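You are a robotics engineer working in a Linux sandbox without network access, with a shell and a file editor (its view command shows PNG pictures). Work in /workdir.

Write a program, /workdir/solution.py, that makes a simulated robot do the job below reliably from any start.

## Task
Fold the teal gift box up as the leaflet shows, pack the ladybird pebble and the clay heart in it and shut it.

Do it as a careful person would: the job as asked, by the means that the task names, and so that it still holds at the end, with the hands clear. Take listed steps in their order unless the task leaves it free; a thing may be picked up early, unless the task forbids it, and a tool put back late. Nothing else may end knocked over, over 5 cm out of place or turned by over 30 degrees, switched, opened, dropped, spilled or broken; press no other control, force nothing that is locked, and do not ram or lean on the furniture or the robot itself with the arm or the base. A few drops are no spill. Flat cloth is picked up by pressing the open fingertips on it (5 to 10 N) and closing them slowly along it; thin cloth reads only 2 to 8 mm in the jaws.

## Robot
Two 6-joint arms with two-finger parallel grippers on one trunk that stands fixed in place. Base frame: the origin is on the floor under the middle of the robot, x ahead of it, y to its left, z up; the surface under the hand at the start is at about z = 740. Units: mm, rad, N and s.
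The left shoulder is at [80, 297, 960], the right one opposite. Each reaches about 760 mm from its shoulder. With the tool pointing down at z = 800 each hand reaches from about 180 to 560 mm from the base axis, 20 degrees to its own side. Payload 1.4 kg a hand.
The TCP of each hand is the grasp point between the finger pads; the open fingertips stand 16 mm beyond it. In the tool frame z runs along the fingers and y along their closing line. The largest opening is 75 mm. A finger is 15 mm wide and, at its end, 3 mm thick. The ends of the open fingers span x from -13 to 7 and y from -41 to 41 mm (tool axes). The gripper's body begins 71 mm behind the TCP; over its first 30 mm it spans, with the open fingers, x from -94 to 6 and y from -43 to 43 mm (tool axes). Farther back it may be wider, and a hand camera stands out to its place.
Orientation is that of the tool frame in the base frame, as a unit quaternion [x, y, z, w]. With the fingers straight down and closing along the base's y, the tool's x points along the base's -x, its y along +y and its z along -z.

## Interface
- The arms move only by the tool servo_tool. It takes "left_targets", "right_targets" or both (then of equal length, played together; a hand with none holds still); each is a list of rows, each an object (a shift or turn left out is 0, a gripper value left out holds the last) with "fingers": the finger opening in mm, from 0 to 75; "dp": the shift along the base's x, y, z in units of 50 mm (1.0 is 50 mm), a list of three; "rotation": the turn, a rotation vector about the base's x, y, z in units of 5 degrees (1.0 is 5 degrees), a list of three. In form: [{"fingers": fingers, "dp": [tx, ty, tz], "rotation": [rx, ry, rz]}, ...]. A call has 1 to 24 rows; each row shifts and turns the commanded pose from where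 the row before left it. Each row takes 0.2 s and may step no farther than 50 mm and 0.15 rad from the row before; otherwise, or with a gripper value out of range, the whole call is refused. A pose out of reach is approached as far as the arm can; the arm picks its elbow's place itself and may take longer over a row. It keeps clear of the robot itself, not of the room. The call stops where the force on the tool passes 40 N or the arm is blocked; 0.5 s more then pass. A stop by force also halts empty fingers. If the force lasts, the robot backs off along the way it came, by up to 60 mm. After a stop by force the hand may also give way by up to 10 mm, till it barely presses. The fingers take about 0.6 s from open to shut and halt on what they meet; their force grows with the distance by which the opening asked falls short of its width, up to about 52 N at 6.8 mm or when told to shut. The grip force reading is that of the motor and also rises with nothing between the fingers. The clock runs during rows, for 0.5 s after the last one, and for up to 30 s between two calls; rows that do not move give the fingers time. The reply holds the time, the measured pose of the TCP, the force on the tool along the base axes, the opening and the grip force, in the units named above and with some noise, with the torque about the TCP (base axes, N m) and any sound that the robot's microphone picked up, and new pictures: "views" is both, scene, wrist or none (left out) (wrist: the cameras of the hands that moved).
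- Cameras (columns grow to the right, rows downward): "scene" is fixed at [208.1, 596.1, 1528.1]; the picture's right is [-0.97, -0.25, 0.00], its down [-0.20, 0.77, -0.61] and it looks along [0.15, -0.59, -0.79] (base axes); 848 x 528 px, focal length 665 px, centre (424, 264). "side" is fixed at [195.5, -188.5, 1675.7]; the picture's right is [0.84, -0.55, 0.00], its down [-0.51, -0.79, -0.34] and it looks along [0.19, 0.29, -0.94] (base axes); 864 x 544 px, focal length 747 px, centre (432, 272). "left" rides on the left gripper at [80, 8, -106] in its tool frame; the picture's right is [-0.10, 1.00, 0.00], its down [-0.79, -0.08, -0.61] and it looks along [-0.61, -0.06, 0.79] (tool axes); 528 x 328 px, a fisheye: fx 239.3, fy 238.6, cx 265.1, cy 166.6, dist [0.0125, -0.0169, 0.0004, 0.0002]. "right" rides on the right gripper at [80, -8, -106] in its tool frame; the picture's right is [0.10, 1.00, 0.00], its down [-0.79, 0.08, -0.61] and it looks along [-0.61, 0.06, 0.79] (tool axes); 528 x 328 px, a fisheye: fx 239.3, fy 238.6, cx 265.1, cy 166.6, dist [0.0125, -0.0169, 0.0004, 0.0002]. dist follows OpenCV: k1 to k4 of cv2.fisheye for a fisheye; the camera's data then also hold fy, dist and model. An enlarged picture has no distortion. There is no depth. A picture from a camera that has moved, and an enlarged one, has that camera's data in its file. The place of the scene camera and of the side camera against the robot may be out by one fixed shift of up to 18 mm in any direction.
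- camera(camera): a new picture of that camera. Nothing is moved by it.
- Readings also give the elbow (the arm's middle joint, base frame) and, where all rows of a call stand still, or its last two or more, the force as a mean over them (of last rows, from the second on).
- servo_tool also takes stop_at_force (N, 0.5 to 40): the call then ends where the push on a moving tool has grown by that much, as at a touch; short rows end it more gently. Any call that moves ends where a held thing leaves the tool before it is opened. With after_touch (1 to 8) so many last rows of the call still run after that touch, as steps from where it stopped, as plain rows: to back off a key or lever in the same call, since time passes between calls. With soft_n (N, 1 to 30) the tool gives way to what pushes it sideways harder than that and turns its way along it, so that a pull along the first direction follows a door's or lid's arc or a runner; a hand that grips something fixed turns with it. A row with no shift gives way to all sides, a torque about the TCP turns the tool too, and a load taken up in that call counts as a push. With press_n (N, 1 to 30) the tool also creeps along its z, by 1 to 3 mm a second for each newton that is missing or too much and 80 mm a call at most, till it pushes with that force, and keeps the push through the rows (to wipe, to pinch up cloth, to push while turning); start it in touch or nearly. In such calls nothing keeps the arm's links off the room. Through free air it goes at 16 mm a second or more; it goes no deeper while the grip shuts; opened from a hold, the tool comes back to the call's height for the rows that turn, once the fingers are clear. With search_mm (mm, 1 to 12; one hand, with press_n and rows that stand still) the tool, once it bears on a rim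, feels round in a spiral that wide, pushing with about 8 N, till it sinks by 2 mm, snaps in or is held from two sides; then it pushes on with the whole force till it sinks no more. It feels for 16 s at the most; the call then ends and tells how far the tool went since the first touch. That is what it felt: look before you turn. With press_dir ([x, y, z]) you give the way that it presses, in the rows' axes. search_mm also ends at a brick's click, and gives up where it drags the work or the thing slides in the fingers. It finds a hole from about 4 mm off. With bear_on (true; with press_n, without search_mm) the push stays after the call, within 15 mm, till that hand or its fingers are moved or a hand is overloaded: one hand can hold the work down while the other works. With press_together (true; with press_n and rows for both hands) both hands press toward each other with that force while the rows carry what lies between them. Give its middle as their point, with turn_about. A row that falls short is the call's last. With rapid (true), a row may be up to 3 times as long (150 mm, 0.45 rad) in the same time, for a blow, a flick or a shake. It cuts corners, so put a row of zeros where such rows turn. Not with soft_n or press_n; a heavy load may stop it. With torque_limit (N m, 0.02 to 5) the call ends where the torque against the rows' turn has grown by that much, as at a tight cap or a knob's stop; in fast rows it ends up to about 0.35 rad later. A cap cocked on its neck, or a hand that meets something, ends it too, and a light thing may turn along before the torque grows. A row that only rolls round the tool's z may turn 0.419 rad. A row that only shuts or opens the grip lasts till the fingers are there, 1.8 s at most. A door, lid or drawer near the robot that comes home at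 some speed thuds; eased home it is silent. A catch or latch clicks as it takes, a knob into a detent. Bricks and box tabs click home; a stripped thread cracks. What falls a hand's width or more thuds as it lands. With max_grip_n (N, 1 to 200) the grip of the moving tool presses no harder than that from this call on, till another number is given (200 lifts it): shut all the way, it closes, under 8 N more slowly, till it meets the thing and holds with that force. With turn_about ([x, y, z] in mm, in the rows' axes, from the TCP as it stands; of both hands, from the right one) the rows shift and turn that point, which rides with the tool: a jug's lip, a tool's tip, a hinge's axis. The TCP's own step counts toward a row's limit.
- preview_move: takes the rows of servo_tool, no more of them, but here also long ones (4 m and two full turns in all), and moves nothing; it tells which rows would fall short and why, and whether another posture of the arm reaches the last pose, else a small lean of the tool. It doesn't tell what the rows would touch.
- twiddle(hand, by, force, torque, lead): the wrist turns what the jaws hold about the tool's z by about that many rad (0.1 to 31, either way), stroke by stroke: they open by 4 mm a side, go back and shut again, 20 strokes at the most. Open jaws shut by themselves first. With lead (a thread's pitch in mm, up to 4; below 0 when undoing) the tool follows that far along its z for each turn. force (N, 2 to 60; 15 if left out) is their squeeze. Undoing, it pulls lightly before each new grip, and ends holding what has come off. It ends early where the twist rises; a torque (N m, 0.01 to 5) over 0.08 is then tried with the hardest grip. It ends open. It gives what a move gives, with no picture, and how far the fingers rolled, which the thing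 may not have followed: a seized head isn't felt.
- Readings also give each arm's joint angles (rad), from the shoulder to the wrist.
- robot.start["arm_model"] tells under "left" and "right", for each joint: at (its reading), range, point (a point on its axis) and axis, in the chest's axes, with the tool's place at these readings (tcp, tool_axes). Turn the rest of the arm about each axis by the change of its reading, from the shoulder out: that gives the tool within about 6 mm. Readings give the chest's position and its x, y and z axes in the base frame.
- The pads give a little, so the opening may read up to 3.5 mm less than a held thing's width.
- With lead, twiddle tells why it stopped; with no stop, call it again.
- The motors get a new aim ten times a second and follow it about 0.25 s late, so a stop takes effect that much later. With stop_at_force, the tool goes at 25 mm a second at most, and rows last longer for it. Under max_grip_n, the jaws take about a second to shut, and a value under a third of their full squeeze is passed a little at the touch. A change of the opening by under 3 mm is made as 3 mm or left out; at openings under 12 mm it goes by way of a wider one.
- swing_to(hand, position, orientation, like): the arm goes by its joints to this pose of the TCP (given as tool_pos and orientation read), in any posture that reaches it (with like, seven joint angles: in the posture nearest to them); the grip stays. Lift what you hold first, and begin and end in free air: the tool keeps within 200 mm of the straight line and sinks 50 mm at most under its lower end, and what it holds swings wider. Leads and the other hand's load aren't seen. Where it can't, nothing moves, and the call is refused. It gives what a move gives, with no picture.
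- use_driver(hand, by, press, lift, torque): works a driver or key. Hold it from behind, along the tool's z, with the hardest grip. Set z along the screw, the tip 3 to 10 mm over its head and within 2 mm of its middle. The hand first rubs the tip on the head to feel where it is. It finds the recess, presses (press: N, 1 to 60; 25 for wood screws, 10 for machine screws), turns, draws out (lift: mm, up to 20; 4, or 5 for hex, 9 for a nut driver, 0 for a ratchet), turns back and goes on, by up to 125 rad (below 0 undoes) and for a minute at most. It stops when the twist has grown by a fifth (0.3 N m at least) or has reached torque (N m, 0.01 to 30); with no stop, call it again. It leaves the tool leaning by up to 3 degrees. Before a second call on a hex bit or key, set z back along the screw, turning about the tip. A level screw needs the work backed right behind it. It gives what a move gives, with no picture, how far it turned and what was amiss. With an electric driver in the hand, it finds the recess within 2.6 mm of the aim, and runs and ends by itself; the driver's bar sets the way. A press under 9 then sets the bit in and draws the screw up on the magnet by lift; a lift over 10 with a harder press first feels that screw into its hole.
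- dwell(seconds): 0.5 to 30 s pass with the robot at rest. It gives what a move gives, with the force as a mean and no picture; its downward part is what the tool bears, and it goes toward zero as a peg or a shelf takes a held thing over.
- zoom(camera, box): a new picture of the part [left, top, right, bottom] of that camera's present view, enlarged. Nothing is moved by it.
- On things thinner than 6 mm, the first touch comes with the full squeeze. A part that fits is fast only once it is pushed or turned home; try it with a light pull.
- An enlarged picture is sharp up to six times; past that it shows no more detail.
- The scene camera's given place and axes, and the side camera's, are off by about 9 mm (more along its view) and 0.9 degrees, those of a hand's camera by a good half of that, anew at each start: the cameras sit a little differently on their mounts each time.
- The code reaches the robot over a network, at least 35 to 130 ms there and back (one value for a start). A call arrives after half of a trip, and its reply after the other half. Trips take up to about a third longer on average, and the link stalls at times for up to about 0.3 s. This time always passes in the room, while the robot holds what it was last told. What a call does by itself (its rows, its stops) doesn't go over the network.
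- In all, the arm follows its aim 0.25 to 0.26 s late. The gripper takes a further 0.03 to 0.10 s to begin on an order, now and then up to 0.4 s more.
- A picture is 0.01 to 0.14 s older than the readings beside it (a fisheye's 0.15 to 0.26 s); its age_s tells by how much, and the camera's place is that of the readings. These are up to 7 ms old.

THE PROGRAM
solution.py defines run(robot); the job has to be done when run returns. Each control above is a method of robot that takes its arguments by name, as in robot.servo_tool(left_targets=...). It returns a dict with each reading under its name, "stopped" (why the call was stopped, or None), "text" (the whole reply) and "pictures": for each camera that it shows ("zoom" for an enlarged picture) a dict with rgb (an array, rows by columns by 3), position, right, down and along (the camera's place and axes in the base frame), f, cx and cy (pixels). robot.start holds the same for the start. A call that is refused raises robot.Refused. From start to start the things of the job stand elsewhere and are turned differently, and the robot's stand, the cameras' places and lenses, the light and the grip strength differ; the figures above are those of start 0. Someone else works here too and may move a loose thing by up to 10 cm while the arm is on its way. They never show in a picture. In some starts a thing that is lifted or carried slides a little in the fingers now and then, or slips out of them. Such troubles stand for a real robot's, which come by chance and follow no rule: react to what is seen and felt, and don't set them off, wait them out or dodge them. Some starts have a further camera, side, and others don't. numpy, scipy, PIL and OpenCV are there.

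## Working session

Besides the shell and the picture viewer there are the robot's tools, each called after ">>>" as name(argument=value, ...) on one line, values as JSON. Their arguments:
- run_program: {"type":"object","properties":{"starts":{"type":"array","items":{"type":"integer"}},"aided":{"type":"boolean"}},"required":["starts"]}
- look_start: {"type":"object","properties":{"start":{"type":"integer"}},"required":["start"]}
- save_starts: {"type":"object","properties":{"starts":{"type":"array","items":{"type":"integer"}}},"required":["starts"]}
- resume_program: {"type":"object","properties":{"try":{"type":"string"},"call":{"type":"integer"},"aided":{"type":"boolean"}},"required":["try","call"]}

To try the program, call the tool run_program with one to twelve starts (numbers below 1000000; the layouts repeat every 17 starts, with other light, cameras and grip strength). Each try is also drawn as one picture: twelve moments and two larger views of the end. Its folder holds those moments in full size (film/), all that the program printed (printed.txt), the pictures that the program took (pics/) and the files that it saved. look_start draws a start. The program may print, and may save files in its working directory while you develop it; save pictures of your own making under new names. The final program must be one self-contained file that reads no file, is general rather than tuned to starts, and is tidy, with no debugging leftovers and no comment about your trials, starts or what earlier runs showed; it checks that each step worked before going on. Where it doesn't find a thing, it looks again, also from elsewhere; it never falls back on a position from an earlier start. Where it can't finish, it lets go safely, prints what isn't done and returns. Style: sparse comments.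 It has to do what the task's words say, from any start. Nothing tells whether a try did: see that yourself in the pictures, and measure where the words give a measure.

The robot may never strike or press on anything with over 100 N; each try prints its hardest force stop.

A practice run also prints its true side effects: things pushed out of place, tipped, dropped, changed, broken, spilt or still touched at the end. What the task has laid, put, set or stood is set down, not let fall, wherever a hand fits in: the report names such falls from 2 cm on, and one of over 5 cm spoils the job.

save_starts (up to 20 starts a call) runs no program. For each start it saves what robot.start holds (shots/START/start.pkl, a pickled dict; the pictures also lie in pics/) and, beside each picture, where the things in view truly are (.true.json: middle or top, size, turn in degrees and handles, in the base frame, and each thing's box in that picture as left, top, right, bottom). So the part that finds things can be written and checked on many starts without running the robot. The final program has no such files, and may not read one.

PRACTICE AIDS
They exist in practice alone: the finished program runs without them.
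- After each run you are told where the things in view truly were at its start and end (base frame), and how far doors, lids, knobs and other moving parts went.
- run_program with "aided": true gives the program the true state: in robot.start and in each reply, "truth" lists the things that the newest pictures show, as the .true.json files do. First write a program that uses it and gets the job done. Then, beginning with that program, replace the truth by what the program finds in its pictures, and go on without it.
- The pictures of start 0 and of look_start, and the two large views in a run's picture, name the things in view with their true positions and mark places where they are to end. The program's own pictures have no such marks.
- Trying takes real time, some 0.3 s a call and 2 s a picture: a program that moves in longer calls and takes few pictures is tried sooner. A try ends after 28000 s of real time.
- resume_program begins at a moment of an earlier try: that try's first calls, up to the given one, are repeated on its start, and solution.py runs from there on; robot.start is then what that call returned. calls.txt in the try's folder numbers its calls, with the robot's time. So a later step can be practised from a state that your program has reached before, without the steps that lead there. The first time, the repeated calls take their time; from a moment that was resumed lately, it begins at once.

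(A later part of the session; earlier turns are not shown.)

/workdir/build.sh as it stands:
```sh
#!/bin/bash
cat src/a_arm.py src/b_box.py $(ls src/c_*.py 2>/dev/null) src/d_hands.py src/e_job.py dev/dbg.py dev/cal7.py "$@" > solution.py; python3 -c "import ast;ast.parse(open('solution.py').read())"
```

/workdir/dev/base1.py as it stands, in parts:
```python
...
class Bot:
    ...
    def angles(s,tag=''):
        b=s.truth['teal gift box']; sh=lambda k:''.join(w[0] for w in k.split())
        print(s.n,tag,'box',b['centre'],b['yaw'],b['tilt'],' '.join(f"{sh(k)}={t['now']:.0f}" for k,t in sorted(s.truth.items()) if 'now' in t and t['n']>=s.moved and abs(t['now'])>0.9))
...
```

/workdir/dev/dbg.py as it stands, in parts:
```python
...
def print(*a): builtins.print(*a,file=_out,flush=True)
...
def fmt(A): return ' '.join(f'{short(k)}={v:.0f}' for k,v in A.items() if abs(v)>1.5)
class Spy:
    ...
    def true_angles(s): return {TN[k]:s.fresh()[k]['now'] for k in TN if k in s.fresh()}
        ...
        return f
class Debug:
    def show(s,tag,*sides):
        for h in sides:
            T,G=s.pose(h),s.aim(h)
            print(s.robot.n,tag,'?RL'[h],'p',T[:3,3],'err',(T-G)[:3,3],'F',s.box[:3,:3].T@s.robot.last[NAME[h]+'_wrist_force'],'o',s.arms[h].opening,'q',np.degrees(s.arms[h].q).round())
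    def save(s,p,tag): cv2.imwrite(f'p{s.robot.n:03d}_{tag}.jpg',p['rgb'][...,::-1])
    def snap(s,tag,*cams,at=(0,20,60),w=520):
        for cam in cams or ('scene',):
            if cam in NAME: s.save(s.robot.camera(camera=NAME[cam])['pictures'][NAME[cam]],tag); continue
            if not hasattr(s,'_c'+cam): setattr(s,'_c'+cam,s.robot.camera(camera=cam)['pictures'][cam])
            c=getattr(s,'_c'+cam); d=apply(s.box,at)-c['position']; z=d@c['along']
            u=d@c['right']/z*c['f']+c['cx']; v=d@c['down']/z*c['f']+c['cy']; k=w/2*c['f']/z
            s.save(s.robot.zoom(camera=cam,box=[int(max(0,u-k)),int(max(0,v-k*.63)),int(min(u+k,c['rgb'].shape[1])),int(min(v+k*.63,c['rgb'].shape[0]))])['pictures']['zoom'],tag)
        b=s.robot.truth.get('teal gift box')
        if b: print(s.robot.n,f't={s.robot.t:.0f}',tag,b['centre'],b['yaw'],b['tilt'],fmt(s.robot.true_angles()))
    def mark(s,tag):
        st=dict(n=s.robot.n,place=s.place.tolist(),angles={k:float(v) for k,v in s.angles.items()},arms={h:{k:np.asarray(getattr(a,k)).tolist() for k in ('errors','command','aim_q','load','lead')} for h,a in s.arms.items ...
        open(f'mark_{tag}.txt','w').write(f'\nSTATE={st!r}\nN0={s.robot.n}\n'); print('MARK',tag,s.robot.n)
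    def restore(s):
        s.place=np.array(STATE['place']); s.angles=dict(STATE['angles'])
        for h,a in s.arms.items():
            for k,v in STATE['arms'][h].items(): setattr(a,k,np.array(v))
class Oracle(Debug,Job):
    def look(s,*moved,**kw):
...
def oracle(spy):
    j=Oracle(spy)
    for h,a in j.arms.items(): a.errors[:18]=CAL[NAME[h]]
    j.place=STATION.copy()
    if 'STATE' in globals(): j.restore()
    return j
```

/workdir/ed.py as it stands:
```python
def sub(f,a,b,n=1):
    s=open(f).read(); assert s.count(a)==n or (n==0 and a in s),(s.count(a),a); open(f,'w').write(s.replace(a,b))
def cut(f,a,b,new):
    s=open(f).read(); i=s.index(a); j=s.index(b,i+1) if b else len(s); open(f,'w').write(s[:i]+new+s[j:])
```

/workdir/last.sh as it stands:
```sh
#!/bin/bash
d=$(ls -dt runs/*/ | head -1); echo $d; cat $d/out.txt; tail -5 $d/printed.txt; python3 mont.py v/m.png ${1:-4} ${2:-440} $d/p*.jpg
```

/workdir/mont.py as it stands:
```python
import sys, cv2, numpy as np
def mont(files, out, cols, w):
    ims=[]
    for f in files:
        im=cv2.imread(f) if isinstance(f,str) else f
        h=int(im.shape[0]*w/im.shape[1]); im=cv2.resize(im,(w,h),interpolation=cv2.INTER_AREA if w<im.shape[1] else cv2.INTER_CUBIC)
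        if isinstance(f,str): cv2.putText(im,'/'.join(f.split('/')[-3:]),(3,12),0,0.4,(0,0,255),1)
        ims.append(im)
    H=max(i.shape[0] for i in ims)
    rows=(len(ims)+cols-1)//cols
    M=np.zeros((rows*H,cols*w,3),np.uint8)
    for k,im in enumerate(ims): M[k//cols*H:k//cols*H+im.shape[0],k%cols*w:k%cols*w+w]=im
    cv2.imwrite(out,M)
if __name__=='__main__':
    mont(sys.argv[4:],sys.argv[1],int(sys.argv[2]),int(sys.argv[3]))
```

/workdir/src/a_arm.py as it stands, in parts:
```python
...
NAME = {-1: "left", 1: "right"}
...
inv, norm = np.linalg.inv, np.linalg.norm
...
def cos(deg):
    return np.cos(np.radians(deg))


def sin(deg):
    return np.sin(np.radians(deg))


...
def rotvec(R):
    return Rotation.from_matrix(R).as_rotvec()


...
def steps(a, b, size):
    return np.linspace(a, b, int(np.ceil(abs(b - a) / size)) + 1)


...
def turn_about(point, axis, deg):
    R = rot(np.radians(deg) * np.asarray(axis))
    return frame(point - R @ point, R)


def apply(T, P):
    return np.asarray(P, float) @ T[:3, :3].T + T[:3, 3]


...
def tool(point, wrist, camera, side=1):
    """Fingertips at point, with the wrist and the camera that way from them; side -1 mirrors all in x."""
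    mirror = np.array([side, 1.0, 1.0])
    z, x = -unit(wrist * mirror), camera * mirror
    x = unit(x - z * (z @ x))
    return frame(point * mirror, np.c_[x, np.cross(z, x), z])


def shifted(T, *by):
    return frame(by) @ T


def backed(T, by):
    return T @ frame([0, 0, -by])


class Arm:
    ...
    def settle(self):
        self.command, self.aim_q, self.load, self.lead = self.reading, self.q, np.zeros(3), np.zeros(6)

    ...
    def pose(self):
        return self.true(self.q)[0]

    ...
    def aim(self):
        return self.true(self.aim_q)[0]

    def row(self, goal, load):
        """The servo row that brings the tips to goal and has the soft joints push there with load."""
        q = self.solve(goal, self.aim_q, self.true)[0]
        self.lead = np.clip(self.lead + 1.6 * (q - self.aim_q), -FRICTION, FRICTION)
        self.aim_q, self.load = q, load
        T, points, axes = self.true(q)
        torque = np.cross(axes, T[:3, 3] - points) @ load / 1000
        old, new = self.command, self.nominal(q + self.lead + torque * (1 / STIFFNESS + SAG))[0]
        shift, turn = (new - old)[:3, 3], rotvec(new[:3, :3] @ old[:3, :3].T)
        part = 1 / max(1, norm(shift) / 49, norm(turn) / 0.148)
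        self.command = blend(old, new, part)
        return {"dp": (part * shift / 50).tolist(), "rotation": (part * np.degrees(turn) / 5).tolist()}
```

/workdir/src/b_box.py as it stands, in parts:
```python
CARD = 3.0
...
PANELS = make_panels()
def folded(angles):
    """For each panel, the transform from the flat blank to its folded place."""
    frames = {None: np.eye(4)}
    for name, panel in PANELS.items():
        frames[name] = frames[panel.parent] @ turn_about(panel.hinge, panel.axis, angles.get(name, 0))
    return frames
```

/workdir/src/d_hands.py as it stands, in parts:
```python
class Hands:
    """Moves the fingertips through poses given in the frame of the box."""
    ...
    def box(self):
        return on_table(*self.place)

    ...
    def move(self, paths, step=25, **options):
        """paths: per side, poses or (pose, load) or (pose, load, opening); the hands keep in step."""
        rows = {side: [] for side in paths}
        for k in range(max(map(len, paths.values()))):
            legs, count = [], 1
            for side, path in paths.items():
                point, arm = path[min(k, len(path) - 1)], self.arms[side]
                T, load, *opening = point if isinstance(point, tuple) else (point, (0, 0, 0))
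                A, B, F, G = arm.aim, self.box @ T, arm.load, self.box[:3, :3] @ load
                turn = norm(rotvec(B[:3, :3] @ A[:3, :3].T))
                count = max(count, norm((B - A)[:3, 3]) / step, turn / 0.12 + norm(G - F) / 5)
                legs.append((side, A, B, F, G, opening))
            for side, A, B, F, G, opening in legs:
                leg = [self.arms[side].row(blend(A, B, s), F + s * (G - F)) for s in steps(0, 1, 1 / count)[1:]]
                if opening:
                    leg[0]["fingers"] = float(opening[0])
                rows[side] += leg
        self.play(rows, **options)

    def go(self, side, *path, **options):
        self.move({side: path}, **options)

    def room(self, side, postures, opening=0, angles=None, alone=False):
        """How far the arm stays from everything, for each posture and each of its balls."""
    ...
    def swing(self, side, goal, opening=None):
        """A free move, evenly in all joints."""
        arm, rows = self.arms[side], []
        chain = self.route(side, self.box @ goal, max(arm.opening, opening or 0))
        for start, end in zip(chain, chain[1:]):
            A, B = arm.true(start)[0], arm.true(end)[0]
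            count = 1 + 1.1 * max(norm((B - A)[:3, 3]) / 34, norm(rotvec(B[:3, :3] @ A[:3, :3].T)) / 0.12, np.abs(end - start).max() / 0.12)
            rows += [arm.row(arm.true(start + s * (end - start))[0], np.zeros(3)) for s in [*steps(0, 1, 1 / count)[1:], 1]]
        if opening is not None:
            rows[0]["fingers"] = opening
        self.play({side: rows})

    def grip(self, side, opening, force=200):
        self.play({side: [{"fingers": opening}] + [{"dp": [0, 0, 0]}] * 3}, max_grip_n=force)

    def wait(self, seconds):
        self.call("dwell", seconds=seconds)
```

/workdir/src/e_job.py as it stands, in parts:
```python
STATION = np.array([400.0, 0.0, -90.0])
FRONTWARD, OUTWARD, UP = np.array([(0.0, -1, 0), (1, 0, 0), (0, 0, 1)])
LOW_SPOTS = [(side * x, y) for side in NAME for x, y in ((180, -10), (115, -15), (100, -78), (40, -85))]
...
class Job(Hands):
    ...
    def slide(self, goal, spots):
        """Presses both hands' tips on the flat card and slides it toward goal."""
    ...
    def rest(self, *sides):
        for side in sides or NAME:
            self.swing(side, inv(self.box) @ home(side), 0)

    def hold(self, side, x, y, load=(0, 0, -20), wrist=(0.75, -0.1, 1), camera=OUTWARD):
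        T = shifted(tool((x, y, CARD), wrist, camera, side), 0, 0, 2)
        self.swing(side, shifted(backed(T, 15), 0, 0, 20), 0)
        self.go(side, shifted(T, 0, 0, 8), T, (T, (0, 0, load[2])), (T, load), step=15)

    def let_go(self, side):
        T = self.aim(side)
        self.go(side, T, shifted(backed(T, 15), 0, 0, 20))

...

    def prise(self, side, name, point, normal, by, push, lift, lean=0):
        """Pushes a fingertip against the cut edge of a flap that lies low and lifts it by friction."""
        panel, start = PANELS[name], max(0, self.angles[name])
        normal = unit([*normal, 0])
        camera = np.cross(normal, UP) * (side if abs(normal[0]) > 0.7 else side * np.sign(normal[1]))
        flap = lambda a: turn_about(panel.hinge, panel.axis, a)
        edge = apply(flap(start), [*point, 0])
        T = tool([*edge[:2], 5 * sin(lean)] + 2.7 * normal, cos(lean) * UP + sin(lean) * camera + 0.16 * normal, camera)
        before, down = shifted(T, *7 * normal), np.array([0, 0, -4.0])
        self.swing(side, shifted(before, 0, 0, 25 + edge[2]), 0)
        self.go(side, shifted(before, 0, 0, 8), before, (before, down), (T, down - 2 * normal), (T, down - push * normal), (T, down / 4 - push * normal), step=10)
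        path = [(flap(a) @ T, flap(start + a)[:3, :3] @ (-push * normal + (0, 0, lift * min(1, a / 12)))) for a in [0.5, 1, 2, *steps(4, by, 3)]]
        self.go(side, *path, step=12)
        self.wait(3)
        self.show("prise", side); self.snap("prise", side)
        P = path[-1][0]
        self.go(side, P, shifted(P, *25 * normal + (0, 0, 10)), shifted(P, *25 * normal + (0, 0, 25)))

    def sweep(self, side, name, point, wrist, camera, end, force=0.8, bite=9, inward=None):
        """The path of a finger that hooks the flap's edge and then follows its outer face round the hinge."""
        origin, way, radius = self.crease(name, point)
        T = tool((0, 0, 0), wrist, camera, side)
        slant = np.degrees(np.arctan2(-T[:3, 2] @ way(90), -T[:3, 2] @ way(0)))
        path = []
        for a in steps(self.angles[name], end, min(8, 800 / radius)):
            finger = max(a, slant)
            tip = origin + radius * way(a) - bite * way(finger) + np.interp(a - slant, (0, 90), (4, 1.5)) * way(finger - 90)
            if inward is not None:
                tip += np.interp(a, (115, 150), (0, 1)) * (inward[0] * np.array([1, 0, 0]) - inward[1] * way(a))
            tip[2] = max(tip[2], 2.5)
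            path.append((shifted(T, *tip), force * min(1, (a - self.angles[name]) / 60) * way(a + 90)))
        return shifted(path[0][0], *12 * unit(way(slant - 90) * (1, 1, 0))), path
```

>>> resume_program(try="029_start7", call=81, aided=true)

```text
start 7: the program ran to its end; ended at 222 s after 69 calls; force stops 0; side effects: gift box is still touched; picture: runs/033_start7/film.png
truly, at the start (base frame, mm): teal gift box middle [364.0, -8.0, 741.0], turned -98.0 degrees; ladybird pebble middle [286.0, 249.0, 751.0], turned -126.0 degrees; teal gift box inside top [368.0, -8.0, 743.0], turned -98.0 degrees; clay heart middle [290.0, -398.0, 748.0], turned -104.0 degrees; teal gift box right inner wall middle [340.0, -187.0, 741.0], turned to -0.0 degrees (shut 90.0, open 0.0); teal gift box right wall top middle [345.0, -154.0, 741.0], turned to -0.0 degrees (shut 90.0, open 0.0); teal gift box right outer wall middle [349.0, -121.0, 741.0], turned to -0.0 degrees (shut 90.0, open 0.0); teal gift box right back ear middle [428.0, -118.0, 741.0], turned to 0.0 degrees (shut 90.0, open 0.0); teal gift box right lid wing middle [507.0, -122.0, 741.0], turned to 0.0 degrees (shut 90.0, open 0.0); teal gift box right front ear middle [273.0, -98.0, 741.0], turned to -0.0 degrees (shut 90.0, open 0.0); teal gift box left front ear middle [300.0, 103.0, 741.0], turned to -0.0 degrees (shut 90.0, open 0.0); teal gift box front wall middle [286.0, 3.0, 741.0], turned to 0.0 degrees (shut 90.0, open 0.0); teal gift box back wall middle [443.0, -18.0, 741.0], turned to -0.0 degrees (shut 90.0, open 0.0); teal gift box left outer wall middle [379.0, 105.0, 741.0], turned to -0.0 degrees (shut 90.0, open 0.0); teal gift box left wall top middle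 [384.0, 139.0, 741.0], turned to -0.0 degrees (shut 90.0, open 0.0); teal gift box lid middle [520.0, -28.0, 741.0], turned to -0.0 degrees (shut 90.0, open 0.0)
truly, at the end (base frame, mm): teal gift box middle [423.0, 6.0, 741.0], turned -72.0 degrees; ladybird pebble middle [286.0, 249.0, 751.0], turned -126.0 degrees; teal gift box inside top [427.0, 8.0, 743.0], turned -72.0 degrees; clay heart middle [290.0, -398.0, 748.0], turned -104.0 degrees; teal gift box left outer wall middle [388.0, 115.0, 742.0], turned to 0.0 degrees (shut 90.0, open 0.0); teal gift box back wall middle [479.0, 25.0, 771.0], turned to 71.3 degrees (shut 90.0, open 0.0); teal gift box front wall middle [348.0, -18.0, 742.0], turned to 0.0 degrees (shut 90.0, open 0.0); teal gift box left back ear middle [447.0, 121.0, 769.0], turned to -0.6 degrees (shut 90.0, open 0.0); teal gift box right front ear middle [380.0, -114.0, 742.0], turned to 0.5 degrees (shut 90.0, open 0.0); teal gift box left front ear middle [318.0, 78.0, 742.0], turned to 1.2 degrees (shut 90.0, open 0.0); teal gift box left wall top middle [377.0, 147.0, 742.0], turned to -0.0 degrees (shut 90.0, open 0.0); teal gift box left lid wing middle [473.0, 122.0, 844.0], turned to 0.0 degrees (shut 90.0, open 0.0); teal gift box lid middle [502.0, 32.0, 844.0], turned to 0.2 degrees (shut 90.0, open 0.0); teal gift box left inner wall middle [367.0, 178.0, 742.0], turned to 0.0 degrees (shut 90.0, open 0.0); teal gift box right back ear middle [510.0, -72.0, 769.0], turned to -0.6 degrees (shut 90.0, open 0.0); teal gift box right outer wall middle [458.0, -102.0, 742.0], turned to 0.1 degrees (shut 90.0, open 0.0)
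truly, parts that move: teal gift box right inner wall turns from 90 (shut) to 0 (open) degrees: -0 at the start, -0 to -0 on the way, 0 at the end; teal gift box right wall top turns from 90 (shut) to 0 (open) degrees: -0 at the start, -0 to 0.1 on the way, 0.1 at the end; teal gift box right outer wall turns from 90 (shut) to 0 (open) degrees: -0 at the start, -0 to 0.1 on the way, 0.1 at the end; teal gift box right back ear turns from 90 (shut) to 0 (open) degrees: 0 at the start, -0.6 to 0 on the way, -0.6 at the end; teal gift box right lid wing turns from 90 (shut) to 0 (open) degrees: 0 at the start, 0 to 1.4 on the way, 1.3 at the end; teal gift box right front ear turns from 90 (shut) to 0 (open) degrees: -0 at the start, -0 to 0.5 on the way, 0.5 at the end; teal gift box left front ear turns from 90 (shut) to 0 (open) degrees: -0 at the start, -0 to 1.3 on the way, 1.2 at the end; teal gift box front wall turns from 90 (shut) to 0 (open) degrees: 0 at the start, 0 to 10 on the way, 0 at the end
```

```bash
cd /workdir && cat $(ls -dt runs/*/ | head -1)/out.txt
```

```text
93 t=148 look [399.0, 1.0, 741.0] -92.0 0 back=72
pad 4 30 5: [4.1 1.5] | 12 [ 4. -1.] 10.0 room 22 | 18 [47.2 14.3] 0.0 room 16
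  >> 96 the right forearm leant on something, up to 5 N
101 t=158 look [400.0, 1.0, 741.0] -92.0 0 back=72
pad 4 0 5: [4.4 2.6] | 12 [22.   6.5] 0.1 room -9
110 t=170 look [400.0, 1.0, 741.0] -91.0 0 back=72
pad 4 30 7: [5.  1.6] | 12 [ 5.2 -0.7] 10.0 room 22 | 18 [53.   9.8] 0.0 room 18
118 t=180 look [403.0, 1.0, 741.0] -89.0 0 back=72
pad 4 0 7: [5.6 1.9] | 12 [26.7  7.5] 0.6 room -9
126 t=189 look [408.0, 1.0, 741.0] -84.0 0 back=72
outer 9 0 9: [50.5 16.1] | 12 [51.5 14.3] 0.0 room -13
134 t=200 look [411.0, 2.0, 741.0] -82.0 0 back=72
pad 4 30 9: [7.1 2. ] | 12 [85.2 29.5] 1.0 room 20
142 t=210 look [418.0, 5.0, 741.0] -76.0 0 back=72
pad 4 0 9: [12.5  2.8] | 12 [50.7  8. ] 0.7 room -6
150 t=222 look [423.0, 6.0, 741.0] -72.0 0 back=71
outer 9 30 12: [100.6  55.2] | 12 [113.5  50.2] 0.0 room 37
```

```bash
cd /workdir
python3 - <<'E'
from ed import *
f='src/a_arm.py'
sub(f,"self.reading, self.q, np.zeros(3), np.zeros(6)","self.reading, self.q, np.zeros(6), np.zeros(6)")
sub(f,"torque = np.cross(axes, T[:3, 3] - points) @ load / 1000","torque = np.c_[np.cross(axes, T[:3, 3] - points), axes] @ load / 1000")
f='src/d_hands.py'
sub(f,"A, B, F, G = arm.aim, self.box @ T, arm.load, self.box[:3, :3] @ load","A, B = arm.aim, self.box @ T\n                F, G = arm.load, (np.r_[load, 0, 0, 0][:6].reshape(2, 3) @ self.box[:3, :3].T).ravel()")
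sub(f,"norm(G - F) / 5","norm((G - F)[:3]) / 5")
sub(f,"[0], np.zeros(3)) for s","[0], np.zeros(6)) for s")
sub('dev/dbg.py',"setattr(a,k,np.array(v))","setattr(a,k,np.array(v))\n            a.load=np.r_[a.load,0,0,0][:6]")
E
cat > dev/x2.py <<'E'
def main(spy):
    j=oracle(spy)
    def trial(grip,N=19,by=27,x=40):
        side=1; panel=PANELS['front']; o=70
        B=np.array([x,-45.,CARD]); T=turn_about(B,panel.axis,-2.5)@tool(B+(0,-o/2,0),UP,OUTWARD)
        def L(T,nb,na=0): 
            f=np.array([0,0,-nb]); g=np.array([0,0,-na]); d=B-T[:3,3]; return np.r_[f+g,np.cross(d,f)-np.cross(d,g)]
        j.swing(side,shifted(T,0,0,20),o)
        j.go(side,shifted(T,0,0,6),T,(T,L(T,N,4)),step=10); j.show('down',1); j.snap('down',1)
        T=shifted(T,0,2.5,0); j.go(side,(T,L(T,N,4),0),*[(T,L(T,N,4))]*4,max_grip_n=grip); j.show('shut',1); j.snap('shut',1)
        try:
          for As in (steps(1,12,1.5),steps(14,by,2)):
            path=[turn_about(B,panel.axis,a)@T for a in As]
            j.go(side,*[(P,L(P,N+2,-2)) for P in path]); j.show('lift',1); j.snap('lift',1); print(j.room(1,[j.arms[1].q])[0,16:].round())
        except Trouble as e: print(e)
        P=j.aim(1); j.grip(1,75); j.go(side,P,shifted(P,0,-8,20)); j.look()
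    for g in (8,12,16):
        trial(g)
        if j.angles['front']>3: break
E
./build.sh runs/029_start7/mark_s2.txt dev/x2.py
```

```text
(no output)
```

>>> resume_program(try="029_start7", call=81, aided=true)

```text
start 7: the program ran to its end; ended at 148 s after 16 calls; force stops 0; side effects: none; picture: runs/034_start7/film.png
truly, at the start (base frame, mm): teal gift box middle [364.0, -8.0, 741.0], turned -98.0 degrees; ladybird pebble middle [286.0, 249.0, 751.0], turned -126.0 degrees; teal gift box inside top [368.0, -8.0, 743.0], turned -98.0 degrees; clay heart middle [290.0, -398.0, 748.0], turned -104.0 degrees; teal gift box right inner wall middle [340.0, -187.0, 741.0], turned to -0.0 degrees (shut 90.0, open 0.0); teal gift box right wall top middle [345.0, -154.0, 741.0], turned to -0.0 degrees (shut 90.0, open 0.0); teal gift box right outer wall middle [349.0, -121.0, 741.0], turned to -0.0 degrees (shut 90.0, open 0.0); teal gift box right back ear middle [428.0, -118.0, 741.0], turned to 0.0 degrees (shut 90.0, open 0.0); teal gift box right lid wing middle [507.0, -122.0, 741.0], turned to 0.0 degrees (shut 90.0, open 0.0); teal gift box right front ear middle [273.0, -98.0, 741.0], turned to -0.0 degrees (shut 90.0, open 0.0); teal gift box left front ear middle [300.0, 103.0, 741.0], turned to -0.0 degrees (shut 90.0, open 0.0); teal gift box front wall middle [286.0, 3.0, 741.0], turned to 0.0 degrees (shut 90.0, open 0.0); teal gift box back wall middle [443.0, -18.0, 741.0], turned to -0.0 degrees (shut 90.0, open 0.0); teal gift box left outer wall middle [379.0, 105.0, 741.0], turned to -0.0 degrees (shut 90.0, open 0.0); teal gift box left wall top middle [384.0, 139.0, 741.0], turned to -0.0 degrees (shut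 90.0, open 0.0); teal gift box lid middle [520.0, -28.0, 741.0], turned to -0.0 degrees (shut 90.0, open 0.0)
truly, at the end (base frame, mm): teal gift box middle [398.0, 1.0, 741.0], turned -93.0 degrees; ladybird pebble middle [286.0, 249.0, 751.0], turned -126.0 degrees; teal gift box inside top [402.0, 1.0, 743.0], turned -93.0 degrees; clay heart middle [290.0, -398.0, 748.0], turned -104.0 degrees; teal gift box front wall middle [319.0, 5.0, 745.0], turned to 7.2 degrees (shut 90.0, open 0.0); teal gift box right front ear middle [315.0, -96.0, 745.0], turned to 0.0 degrees (shut 90.0, open 0.0); teal gift box right outer wall middle [392.0, -112.0, 742.0], turned to 0.0 degrees (shut 90.0, open 0.0); teal gift box right wall top middle [390.0, -146.0, 742.0], turned to 0.1 degrees (shut 90.0, open 0.0); teal gift box back wall middle [456.0, -1.0, 771.0], turned to 71.4 degrees (shut 90.0, open 0.0); teal gift box right back ear middle [451.0, -103.0, 769.0], turned to -0.6 degrees (shut 90.0, open 0.0); teal gift box left front ear middle [325.0, 106.0, 746.0], turned to 1.3 degrees (shut 90.0, open 0.0); teal gift box right inner wall middle [389.0, -179.0, 742.0], turned to 0.0 degrees (shut 90.0, open 0.0); teal gift box left inner wall middle [407.0, 182.0, 742.0], turned to 0.0 degrees (shut 90.0, open 0.0); teal gift box lid middle [481.0, -3.0, 844.0], turned to 0.2 degrees (shut 90.0, open 0.0); teal gift box right lid wing middle [476.0, -97.0, 844.0], turned to 1.4 degrees (shut 90.0, open 0.0); teal gift box left outer wall middle [403.0, 115.0, 742.0], turned to 0.0 degrees (shut 90.0, open 0.0)
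truly, parts that move: teal gift box right inner wall turns from 90 (shut) to 0 (open) degrees: -0 at the start, -0 to -0 on the way, 0 at the end; teal gift box right wall top turns from 90 (shut) to 0 (open) degrees: -0 at the start, -0 to 0.1 on the way, 0.1 at the end; teal gift box right outer wall turns from 90 (shut) to 0 (open) degrees: -0 at the start, -0 to -0 on the way, 0 at the end; teal gift box right back ear turns from 90 (shut) to 0 (open) degrees: 0 at the start, -0.6 to 0 on the way, -0.6 at the end; teal gift box right lid wing turns from 90 (shut) to 0 (open) degrees: 0 at the start, 0 to 1.4 on the way, 1.4 at the end; teal gift box right front ear turns from 90 (shut) to 0 (open) degrees: -0 at the start, -0 to -0 on the way, 0 at the end; teal gift box left front ear turns from 90 (shut) to 0 (open) degrees: -0 at the start, -0 to 1.3 on the way, 1.3 at the end; teal gift box front wall turns from 90 (shut) to 0 (open) degrees: 0 at the start, 0 to 12.5 on the way, 7.2 at the end
```

```bash
cd /workdir && ./last.sh 5 350
```

```text
runs/034_start7/
83 down R p [ 39.1 -82.4  -1.5] err [-0.9 -2.5 -3. ] F [ 0.9 -1.1 23.6] o 70.1 q [ 53.  42. 100.  34.  93. -39.]
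84 t=136 down [399.0, 1.0, 741.0] -93.0 0 back=72
85 shut R p [ 39.7 -80.   -1.4] err [-0.3 -2.5 -2.8] F [-1.1 -1.  23.9] o 65.1 q [ 53.  43.  99.  35.  93. -39.]
86 t=138 shut [398.0, 1.0, 741.0] -93.0 0 back=72
87 lift R p [ 39.8 -78.8   5.7] err [-0.2 -1.7 -2.5] F [ 1.9 -2.2 18. ] o 62.6 q [ 49.  48.  88.  49.  85. -44.]
88 t=140 lift [398.0, 1.0, 741.0] -93.0 0 front=12 back=72
[ 79.  84.  88.  79.  83.  88.  78.  83.  88.  96.  93. 106. 111.  98.  96. 105. 111. 126. 159. 193.]
89 lift R p [ 37.  -67.1   6.7] err [-3.   7.5 -9.7] F [ 1.1 -0.4 16.4] o 29.1 q [ 44.  60.  68.  66.  75. -52.]
90 t=144 lift [397.0, 2.0, 742.0] -93.0 0 front=7 back=71
[ 48.  75.  89.  49.  75.  89.  49.  76.  90.  54.  41.  80.  76.  55.  89.  43.  91. 124. 124. 150.]
97 t=148 look [398.0, 1.0, 741.0] -93.0 0 front=7 back=71
```

View /workdir/v/m.png

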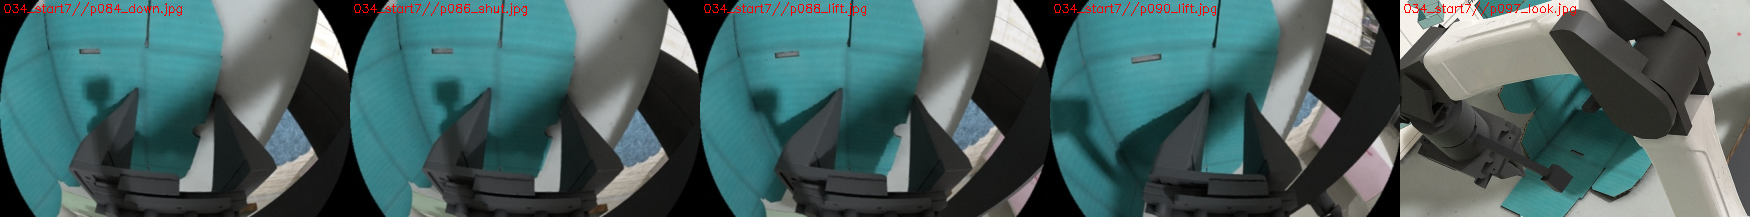

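```bash
cd /workdir
python3 - <<'E'
from ed import *
cut('src/e_job.py','    def prise(','    def sweep(','''    def prise(self, side, name, edge, by, grip=9, lean=0, gap=4.5):
        """One finger presses the card down behind the crease, the other grips the flap's cut edge, and the hand rolls."""
        panel = PANELS[name]
        camera = side * OUTWARD if panel.out[1] else FRONTWARD
        heel = np.array([*edge, CARD]) - (75 - gap) * panel.out
        roll = lambda a: turn_about(heel, panel.axis, a)
        T = roll(-2.4) @ tool(heel + 37.5 * panel.out + 5.5 * sin(lean) * UP, cos(lean) * UP + sin(lean) * camera, camera)

        def pressed(T, at_heel, at_edge):
            return T, np.r_[-(at_heel + at_edge) * UP, np.cross(heel - T[:3, 3], (at_edge - at_heel) * UP)]

        self.swing(side, shifted(T, 0, 0, 25), 75)
        self.go(side, shifted(T, 0, 0, 6), T, pressed(T, 18, 4), step=10)
        T = shifted(T, *-gap / 2 * panel.out)
        path = [pressed(roll(a) @ T, 21, -2) for a in [1, 2, 4, *steps(6, by, 3)]]
        self.go(side, (*pressed(T, 18, 4), 0), *[pressed(T, 18, 4)] * 4, max_grip_n=grip)
        self.show("shut", side); self.snap("shut", side)
        self.go(side, *path)
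        self.show("prise", side); self.snap("prise", side)
        self.go(side, (*path[-1], 75), path[-1], path[-1][0], backed(path[-1][0], 30))

''')
E
cat > dev/x1.py <<'E'
def main(spy):
    j=oracle(spy); j.look(); j.rest()
    j.prise(1,'back',(89,107.5),52,10,0,3); j.look()
    if j.angles['back']<3: return
    j.hold(-1,170,10)
    pre,path=j.sweep(1,'back',(80,195),(.8,-.2,1),OUTWARD,138,1.2,12)
    j.swing(1,shifted(pre,0,0,30),0); j.go(1,pre,*path); j.show('sw',1); j.snap('sw')
    j.wait(8); j.go(1,*[p[0] for p in path[::-1][:14]]); j.go(1,backed(j.aim(1),40)); j.let_go(-1); j.rest(); j.look(); j.mark('back')
    for k in range(3):
        j.slide(j.place+(STATION-j.place)*1.2,LOW_SPOTS); j.rest(); j.look()
        if np.abs((j.place-STATION)/(12,12,5)).max()<1: break
    j.mark('s2')
    for s in NAME: j.prise(s,('inner',s),(s*210.7,-25),55,8,22); j.rest(s); j.look()
    j.prise(1,'front',(60,-110),32,9); j.look(); j.mark('prised')
E
./build.sh dev/x1.py
```

```text
(no output)
```

>>> run_program(starts=[7], aided=true)

```text
start 7: the program ran to its end; ended at 21 s after 18 calls; force stops 0; side effects: none; picture: runs/035_start7/film.png
truly, at the start (base frame, mm): teal gift box middle [364.0, -8.0, 741.0], turned -98.0 degrees; ladybird pebble middle [286.0, 249.0, 751.0], turned -126.0 degrees; teal gift box inside top [368.0, -8.0, 743.0], turned -98.0 degrees; clay heart middle [290.0, -398.0, 748.0], turned -104.0 degrees; teal gift box right inner wall middle [340.0, -187.0, 741.0], turned to -0.0 degrees (shut 90.0, open 0.0); teal gift box right wall top middle [345.0, -154.0, 741.0], turned to -0.0 degrees (shut 90.0, open 0.0); teal gift box right outer wall middle [349.0, -121.0, 741.0], turned to -0.0 degrees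 (shut 90.0, open 0.0); teal gift box right back ear middle [428.0, -118.0, 741.0], turned to 0.0 degrees (shut 90.0, open 0.0); teal gift box right lid wing middle [507.0, -122.0, 741.0], turned to 0.0 degrees (shut 90.0, open 0.0); teal gift box right front ear middle [273.0, -98.0, 741.0], turned to -0.0 degrees (shut 90.0, open 0.0); teal gift box left front ear middle [300.0, 103.0, 741.0], turned to -0.0 degrees (shut 90.0, open 0.0); teal gift box front wall middle [286.0, 3.0, 741.0], turned to 0.0 degrees (shut 90.0, open 0.0); teal gift box back wall middle [443.0, -18.0, 741.0], turned to -0.0 degrees (shut 90.0, open 0.0); teal gift box left outer wall middle [379.0, 105.0, 741.0], turned to -0.0 degrees (shut 90.0, open 0.0); teal gift box left wall top middle [384.0, 139.0, 741.0], turned to -0.0 degrees (shut 90.0, open 0.0); teal gift box lid middle [520.0, -28.0, 741.0], turned to -0.0 degrees (shut 90.0, open 0.0)
truly, at the end (base frame, mm): teal gift box middle [365.0, -9.0, 741.0], turned -97.0 degrees; ladybird pebble middle [286.0, 249.0, 751.0], turned -126.0 degrees; teal gift box inside top [369.0, -9.0, 743.0], turned -97.0 degrees; clay heart middle [290.0, -398.0, 748.0], turned -104.0 degrees; teal gift box right outer wall middle [351.0, -122.0, 741.0], turned to -0.0 degrees (shut 90.0, open 0.0); teal gift box right back ear middle [430.0, -119.0, 742.0], turned to 0.1 degrees (shut 90.0, open 0.0); teal gift box right wall top middle [347.0, -155.0, 742.0], turned to 0.0 degrees (shut 90.0, open 0.0); teal gift box right inner wall middle [342.0, -188.0, 742.0], turned to 0.0 degrees (shut 90.0, open 0.0); teal gift box right front ear middle [275.0, -100.0, 742.0], turned to 0.0 degrees (shut 90.0, open 0.0); teal gift box back wall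 middle [444.0, -19.0, 742.0], turned to 0.1 degrees (shut 90.0, open 0.0); teal gift box right lid wing middle [509.0, -122.0, 742.0], turned to 0.2 degrees (shut 90.0, open 0.0); teal gift box front wall middle [286.0, 1.0, 742.0], turned to 0.0 degrees (shut 90.0, open 0.0); teal gift box lid middle [521.0, -28.0, 742.0], turned to -0.2 degrees (shut 90.0, open 0.0); teal gift box left inner wall middle [387.0, 171.0, 742.0], turned to 0.0 degrees (shut 90.0, open 0.0); teal gift box left wall top middle [383.0, 138.0, 742.0], turned to 0.0 degrees (shut 90.0, open 0.0); teal gift box left back ear middle [455.0, 82.0, 742.0], turned to 0.0 degrees (shut 90.0, open 0.0)
truly, parts that move: teal gift box right inner wall turns from 90 (shut) to 0 (open) degrees: -0 at the start, -0 to -0 on the way, 0 at the end; teal gift box right wall top turns from 90 (shut) to 0 (open) degrees: -0 at the start, -0 to -0 on the way, 0 at the end; teal gift box right outer wall turns from 90 (shut) to 0 (open) degrees: -0 at the start, -0 to -0 on the way, -0 at the end; teal gift box right back ear turns from 90 (shut) to 0 (open) degrees: 0 at the start, 0 to 0.1 on the way, 0.1 at the end; teal gift box right lid wing turns from 90 (shut) to 0 (open) degrees: 0 at the start, 0 to 0.2 on the way, 0.2 at the end; teal gift box right front ear turns from 90 (shut) to 0 (open) degrees: -0 at the start, -0 to -0 on the way, 0 at the end; teal gift box left front ear turns from 90 (shut) to 0 (open) degrees: -0 at the start, -0 to -0 on the way, -0 at the end; teal gift box front wall turns from 90 (shut) to 0 (open) degrees: 0 at the start, 0 to 0 on the way, 0 at the end
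```

```bash
cd /workdir && ./last.sh 5 350
```

```text
runs/035_start7/
5 t=1 look [364.0, -8.0, 741.0] -98.0 0 
10 shut R p [87.4 73.1 -1.5] err [-1.6  1.7 -2.9] F [ 0.5 -1.2 21.8] o 67.5 q [ 34.  51.  83.  45.  90. -53.]
11 t=13 shut [364.0, -8.0, 742.0] -97.0 0 
12 prise R p [87.  44.2  5.1] err [ -2.  -14.7 -25.2] F [-0.3  0.6 13.8] o 10.9 q [ 53.  38. 129. -18. 127. -45.]
13 t=18 prise [366.0, -9.0, 741.0] -96.0 0 
18 t=21 look [365.0, -9.0, 741.0] -97.0 0 
```

View /workdir/v/m.png

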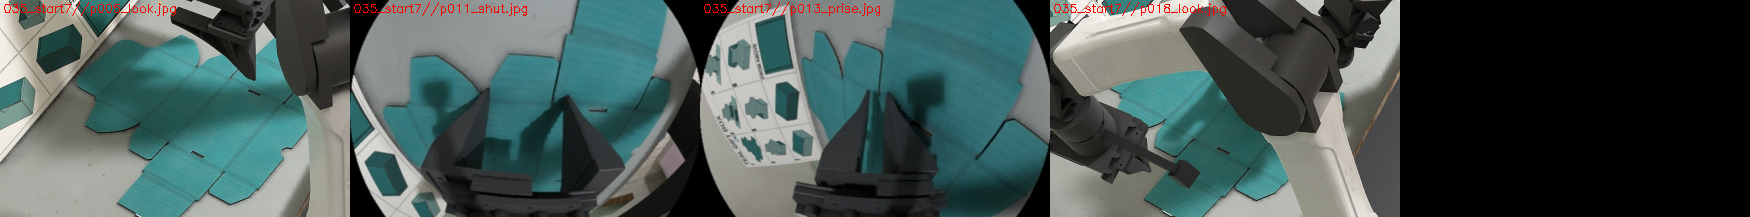

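```bash
cd /workdir && python3 - <<'E'
from ed import *
sub('dev/dbg.py',"class Debug:\n","""class Debug:
    trace=0
    def go(s,side,*path,**kw):
        if not s.trace or len(path)<8: return super().go(side,*path,**kw)
        for k in range(0,len(path),s.trace):
            super().go(side,*path[k:k+s.trace],**dict(kw,views='wrist')); T,G=s.pose(side),s.aim(side); b=s.robot.truth['teal gift box']
            s.save(s.robot.last['pictures'][NAME[side]],'tr')
            print('  ',s.robot.n,k+s.trace,T[:3,3].round(),'e',(T-G)[:3,3].round(),np.degrees(rotvec(T[:3,:3]@G[:3,:3].T)).round(),'F',(s.box[:3,:3].T@s.robot.last[NAME[side]+'_wrist_force']).round(),'o',s.arms[side].opening,b['centre'],b['yaw'],fmt(s.robot.true_angles()))
""")
E
cat > dev/x2.py <<'E'
def main(spy):
    j=oracle(spy); j.look(); j.rest(); j.trace=3
    for g,x in ((10,89),(7,89),(13,87)):
        j.prise(1,'back',(x,107.5),30,g,0,3); j.look()
        if j.angles['back']>3: return
E
./build.sh dev/x2.py
```

```text
(no output)
```

>>> run_program(starts=[7], aided=true)

```text
start 7: the program ran to its end; ended at 39 s after 35 calls; force stops 0; side effects: none; picture: runs/036_start7/film.png
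truly, at the start (base frame, mm): teal gift box middle [364.0, -8.0, 741.0], turned -98.0 degrees; ladybird pebble middle [286.0, 249.0, 751.0], turned -126.0 degrees; teal gift box inside top [368.0, -8.0, 743.0], turned -98.0 degrees; clay heart middle [290.0, -398.0, 748.0], turned -104.0 degrees; teal gift box right inner wall middle [340.0, -187.0, 741.0], turned to -0.0 degrees (shut 90.0, open 0.0); teal gift box right wall top middle [345.0, -154.0, 741.0], turned to -0.0 degrees (shut 90.0, open 0.0); teal gift box right outer wall middle [349.0, -121.0, 741.0], turned to -0.0 degrees (shut 90.0, open 0.0); teal gift box right back ear middle [428.0, -118.0, 741.0], turned to 0.0 degrees (shut 90.0, open 0.0); teal gift box right lid wing middle [507.0, -122.0, 741.0], turned to 0.0 degrees (shut 90.0, open 0.0); teal gift box right front ear middle [273.0, -98.0, 741.0], turned to -0.0 degrees (shut 90.0, open 0.0); teal gift box left front ear middle [300.0, 103.0, 741.0], turned to -0.0 degrees (shut 90.0, open 0.0); teal gift box front wall middle [286.0, 3.0, 741.0], turned to 0.0 degrees (shut 90.0, open 0.0); teal gift box back wall middle [443.0, -18.0, 741.0], turned to -0.0 degrees (shut 90.0, open 0.0); teal gift box left outer wall middle [379.0, 105.0, 741.0], turned to -0.0 degrees (shut 90.0, open 0.0); teal gift box left wall top middle [384.0, 139.0, 741.0], turned to -0.0 degrees (shut 90.0, open 0.0); teal gift box lid middle [520.0, -28.0, 741.0], turned to -0.0 degrees (shut 90.0, open 0.0)
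truly, at the end (base frame, mm): teal gift box middle [372.0, -9.0, 742.0], turned -97.0 degrees; ladybird pebble middle [286.0, 249.0, 751.0], turned -126.0 degrees; teal gift box inside top [376.0, -9.0, 744.0], turned -97.0 degrees; clay heart middle [290.0, -398.0, 748.0], turned -104.0 degrees; teal gift box right back ear middle [438.0, -118.0, 743.0], turned to 0.4 degrees (shut 90.0, open 0.0); teal gift box right outer wall middle [359.0, -122.0, 742.0], turned to 0.0 degrees (shut 90.0, open 0.0); teal gift box right wall top middle [356.0, -156.0, 742.0], turned to 0.0 degrees (shut 90.0, open 0.0); teal gift box back wall middle [452.0, -18.0, 743.0], turned to 3.9 degrees (shut 90.0, open 0.0); teal gift box right inner wall middle [352.0, -189.0, 742.0], turned to 0.0 degrees (shut 90.0, open 0.0); teal gift box right lid wing middle [518.0, -120.0, 747.0], turned to 0.6 degrees (shut 90.0, open 0.0); teal gift box right front ear middle [283.0, -101.0, 744.0], turned to 0.1 degrees (shut 90.0, open 0.0); teal gift box lid middle [529.0, -27.0, 746.0], turned to -1.1 degrees (shut 90.0, open 0.0); teal gift box front wall middle [294.0, 0.0, 744.0], turned to 0.0 degrees (shut 90.0, open 0.0); teal gift box left inner wall middle [393.0, 171.0, 742.0], turned to 0.0 degrees (shut 90.0, open 0.0); teal gift box left wall top middle [389.0, 138.0, 742.0], turned to 0.0 degrees (shut 90.0, open 0.0); teal gift box left back ear middle [461.0, 83.0, 743.0], turned to -0.0 degrees (shut 90.0, open 0.0)
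truly, parts that move: teal gift box right inner wall turns from 90 (shut) to 0 (open) degrees: -0 at the start, -0 to -0 on the way, 0 at the end; teal gift box right wall top turns from 90 (shut) to 0 (open) degrees: -0 at the start, -0 to -0 on the way, 0 at the end; teal gift box right outer wall turns from 90 (shut) to 0 (open) degrees: -0 at the start, -0 to -0 on the way, 0 at the end; teal gift box right back ear turns from 90 (shut) to 0 (open) degrees: 0 at the start, 0 to 0.4 on the way, 0.4 at the end; teal gift box right lid wing turns from 90 (shut) to 0 (open) degrees: 0 at the start, 0 to 0.6 on the way, 0.6 at the end; teal gift box right front ear turns from 90 (shut) to 0 (open) degrees: -0 at the start, -0 to 0.1 on the way, 0.1 at the end; teal gift box left front ear turns from 90 (shut) to 0 (open) degrees: -0 at the start, -0 to -0 on the way, -0 at the end; teal gift box front wall turns from 90 (shut) to 0 (open) degrees: 0 at the start, 0 to 0 on the way, 0 at the end
```

```bash
cd /workdir && cat $(ls -dt runs/*/ | head -1)/out.txt
```

```text
5 t=1 look [364.0, -8.0, 741.0] -98.0 0 
10 shut R p [88.  72.1 -1.8] err [-1.   0.7 -3.2] F [-2.   1.4 21.6] o 70.2 q [ 34.  51.  83.  45.  90. -54.]
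11 t=13 shut [365.0, -8.0, 742.0] -97.0 0 
   12 3 [88. 73.  2.] e [-1.  1. -2.] [-0.  0.  0.] F [-2.  3. 18.] o 70.2 [365.0, -8.0, 742.0] -97.0 back=5
   13 6 [88. 71.  6.] e [-1. -0. -2.] [-1.  1.  0.] F [-2.  3. 19.] o 69.6 [365.0, -8.0, 742.0] -97.0 back=14
   14 9 [89. 61.  8.] e [ 0. -8. -7.] [-2.  1. -0.] F [-1. -2. 18.] o 47.0 [367.0, -8.0, 742.0] -97.0 
   15 12 [89. 49.  4.] e [ -0. -18. -15.] [-4.  0.  0.] F [-0. -2. 14.] o 12.8 [369.0, -8.0, 742.0] -97.0 
15 prise R p [88.9 49.3  4.3] err [ -0.1 -18.2 -15.4] F [-0.2 -2.  13.9] o 12.8 q [ 45.  37. 115.  10. 110. -45.]
16 t=19 prise [369.0, -8.0, 742.0] -97.0 0 
21 t=23 look [370.0, -8.0, 742.0] -97.0 0 
24 shut R p [86.3 72.4 -1.7] err [-2.7  0.9 -3.2] F [ 0.5 -0.5 21.3] o 73.6 q [ 34.  53.  81.  46.  90. -54.]
25 t=29 shut [370.0, -8.0, 742.0] -97.0 0 
   26 3 [86. 72.  2.] e [-3.  1. -2.] [0. 1. 0.] F [-2.  2. 18.] o 73.4 [370.0, -8.0, 742.0] -97.0 back=5
   27 6 [85. 70.  7.] e [-4. -1. -2.] [-1.  1.  0.] F [-2.  3. 19.] o 72.6 [370.0, -8.0, 742.0] -97.0 back=14
   28 9 [85. 60.  8.] e [-4. -9. -6.] [-1.  1.  0.] F [-1.  1. 18.] o 47.0 [371.0, -9.0, 742.0] -97.0 back=4
   29 12 [86. 52.  7.] e [ -3. -16. -13.] [-3.  1.  0.] F [-3. -1. 15.] o 23.0 [373.0, -9.0, 742.0] -97.0 back=4
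29 prise R p [86.3 51.8  6.6] err [ -2.7 -15.6 -13. ] F [-3.4 -0.7 15.5] o 23.0 q [ 44.  37. 114.  10. 109. -47.]
30 t=35 prise [373.0, -9.0, 742.0] -97.0 0 back=4
35 t=39 look [372.0, -9.0, 742.0] -97.0 1 back=4
```

```bash
cd /workdir && cat > dev/x2.py <<'E'
def main(spy):
    j=oracle(spy)
    def trial(grip,gap,inside,As,x=40):
        side=1; panel=PANELS['front']; o=61+inside+gap
        B=np.array([x,-49.+inside,CARD]); T=turn_about(B,panel.axis,-2.5)@tool(B+(0,-o/2,0),UP,OUTWARD)
        def L(T,nb,na=0): 
            f=np.array([0,0,-nb]); g=np.array([0,0,-na]); d=B-T[:3,3]; return np.r_[f+g,np.cross(d,f)-np.cross(d,g)]
        j.swing(side,shifted(T,0,0,20),o)
        j.go(side,shifted(T,0,0,6),T,(T,L(T,19,4)),step=10)
        T=shifted(T,0,gap/2,0); j.go(side,(T,L(T,19,4),0),*[(T,L(T,19,4))]*4,max_grip_n=grip,views='wrist')
        print('trial',grip)
        for a in [0]+As:
            if a: P=turn_about(B,panel.axis,a)@T; j.go(side,(P,L(P,21,-2)),views='wrist')
            Q=j.pose(1); oo=j.arms[1].opening; A=spy.true_angles()['front']; tip=apply(Q,[0,oo/2*np.sign(-Q[1,1]),0]); loc=apply(inv(folded({'front':A})['front']),tip)
            print(f'  t={spy.t:.1f} a={a} card={A} tool={np.degrees(np.arctan2(-Q[1,2],-Q[2,2])):.1f} o={oo} g={spy.last["right_gripper_force"]} tip in card',loc,'F',j.box[:3,:3].T@spy.last['right_wrist_force'],'M',1000*j.box[:3,:3].T@spy.last['right_moment'])
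            if oo<55: break
        P=j.aim(1); j.grip(1,75); j.go(side,P,shifted(P,0,-8,20)); j.look()
    trial(8,4,5,[3,6,6,6,9,9,9,9,9,9,9,9,9,11,11,11,11,11,11,13,13,13,13])
    trial(5,4,5,[3,6,6,6,9,9,9,9,9,9,9,9,9,11,11,11,11,11,11,13,13,13,13])
E
./build.sh runs/029_start7/mark_s2.txt dev/x2.py
```

```text
(no output)
```

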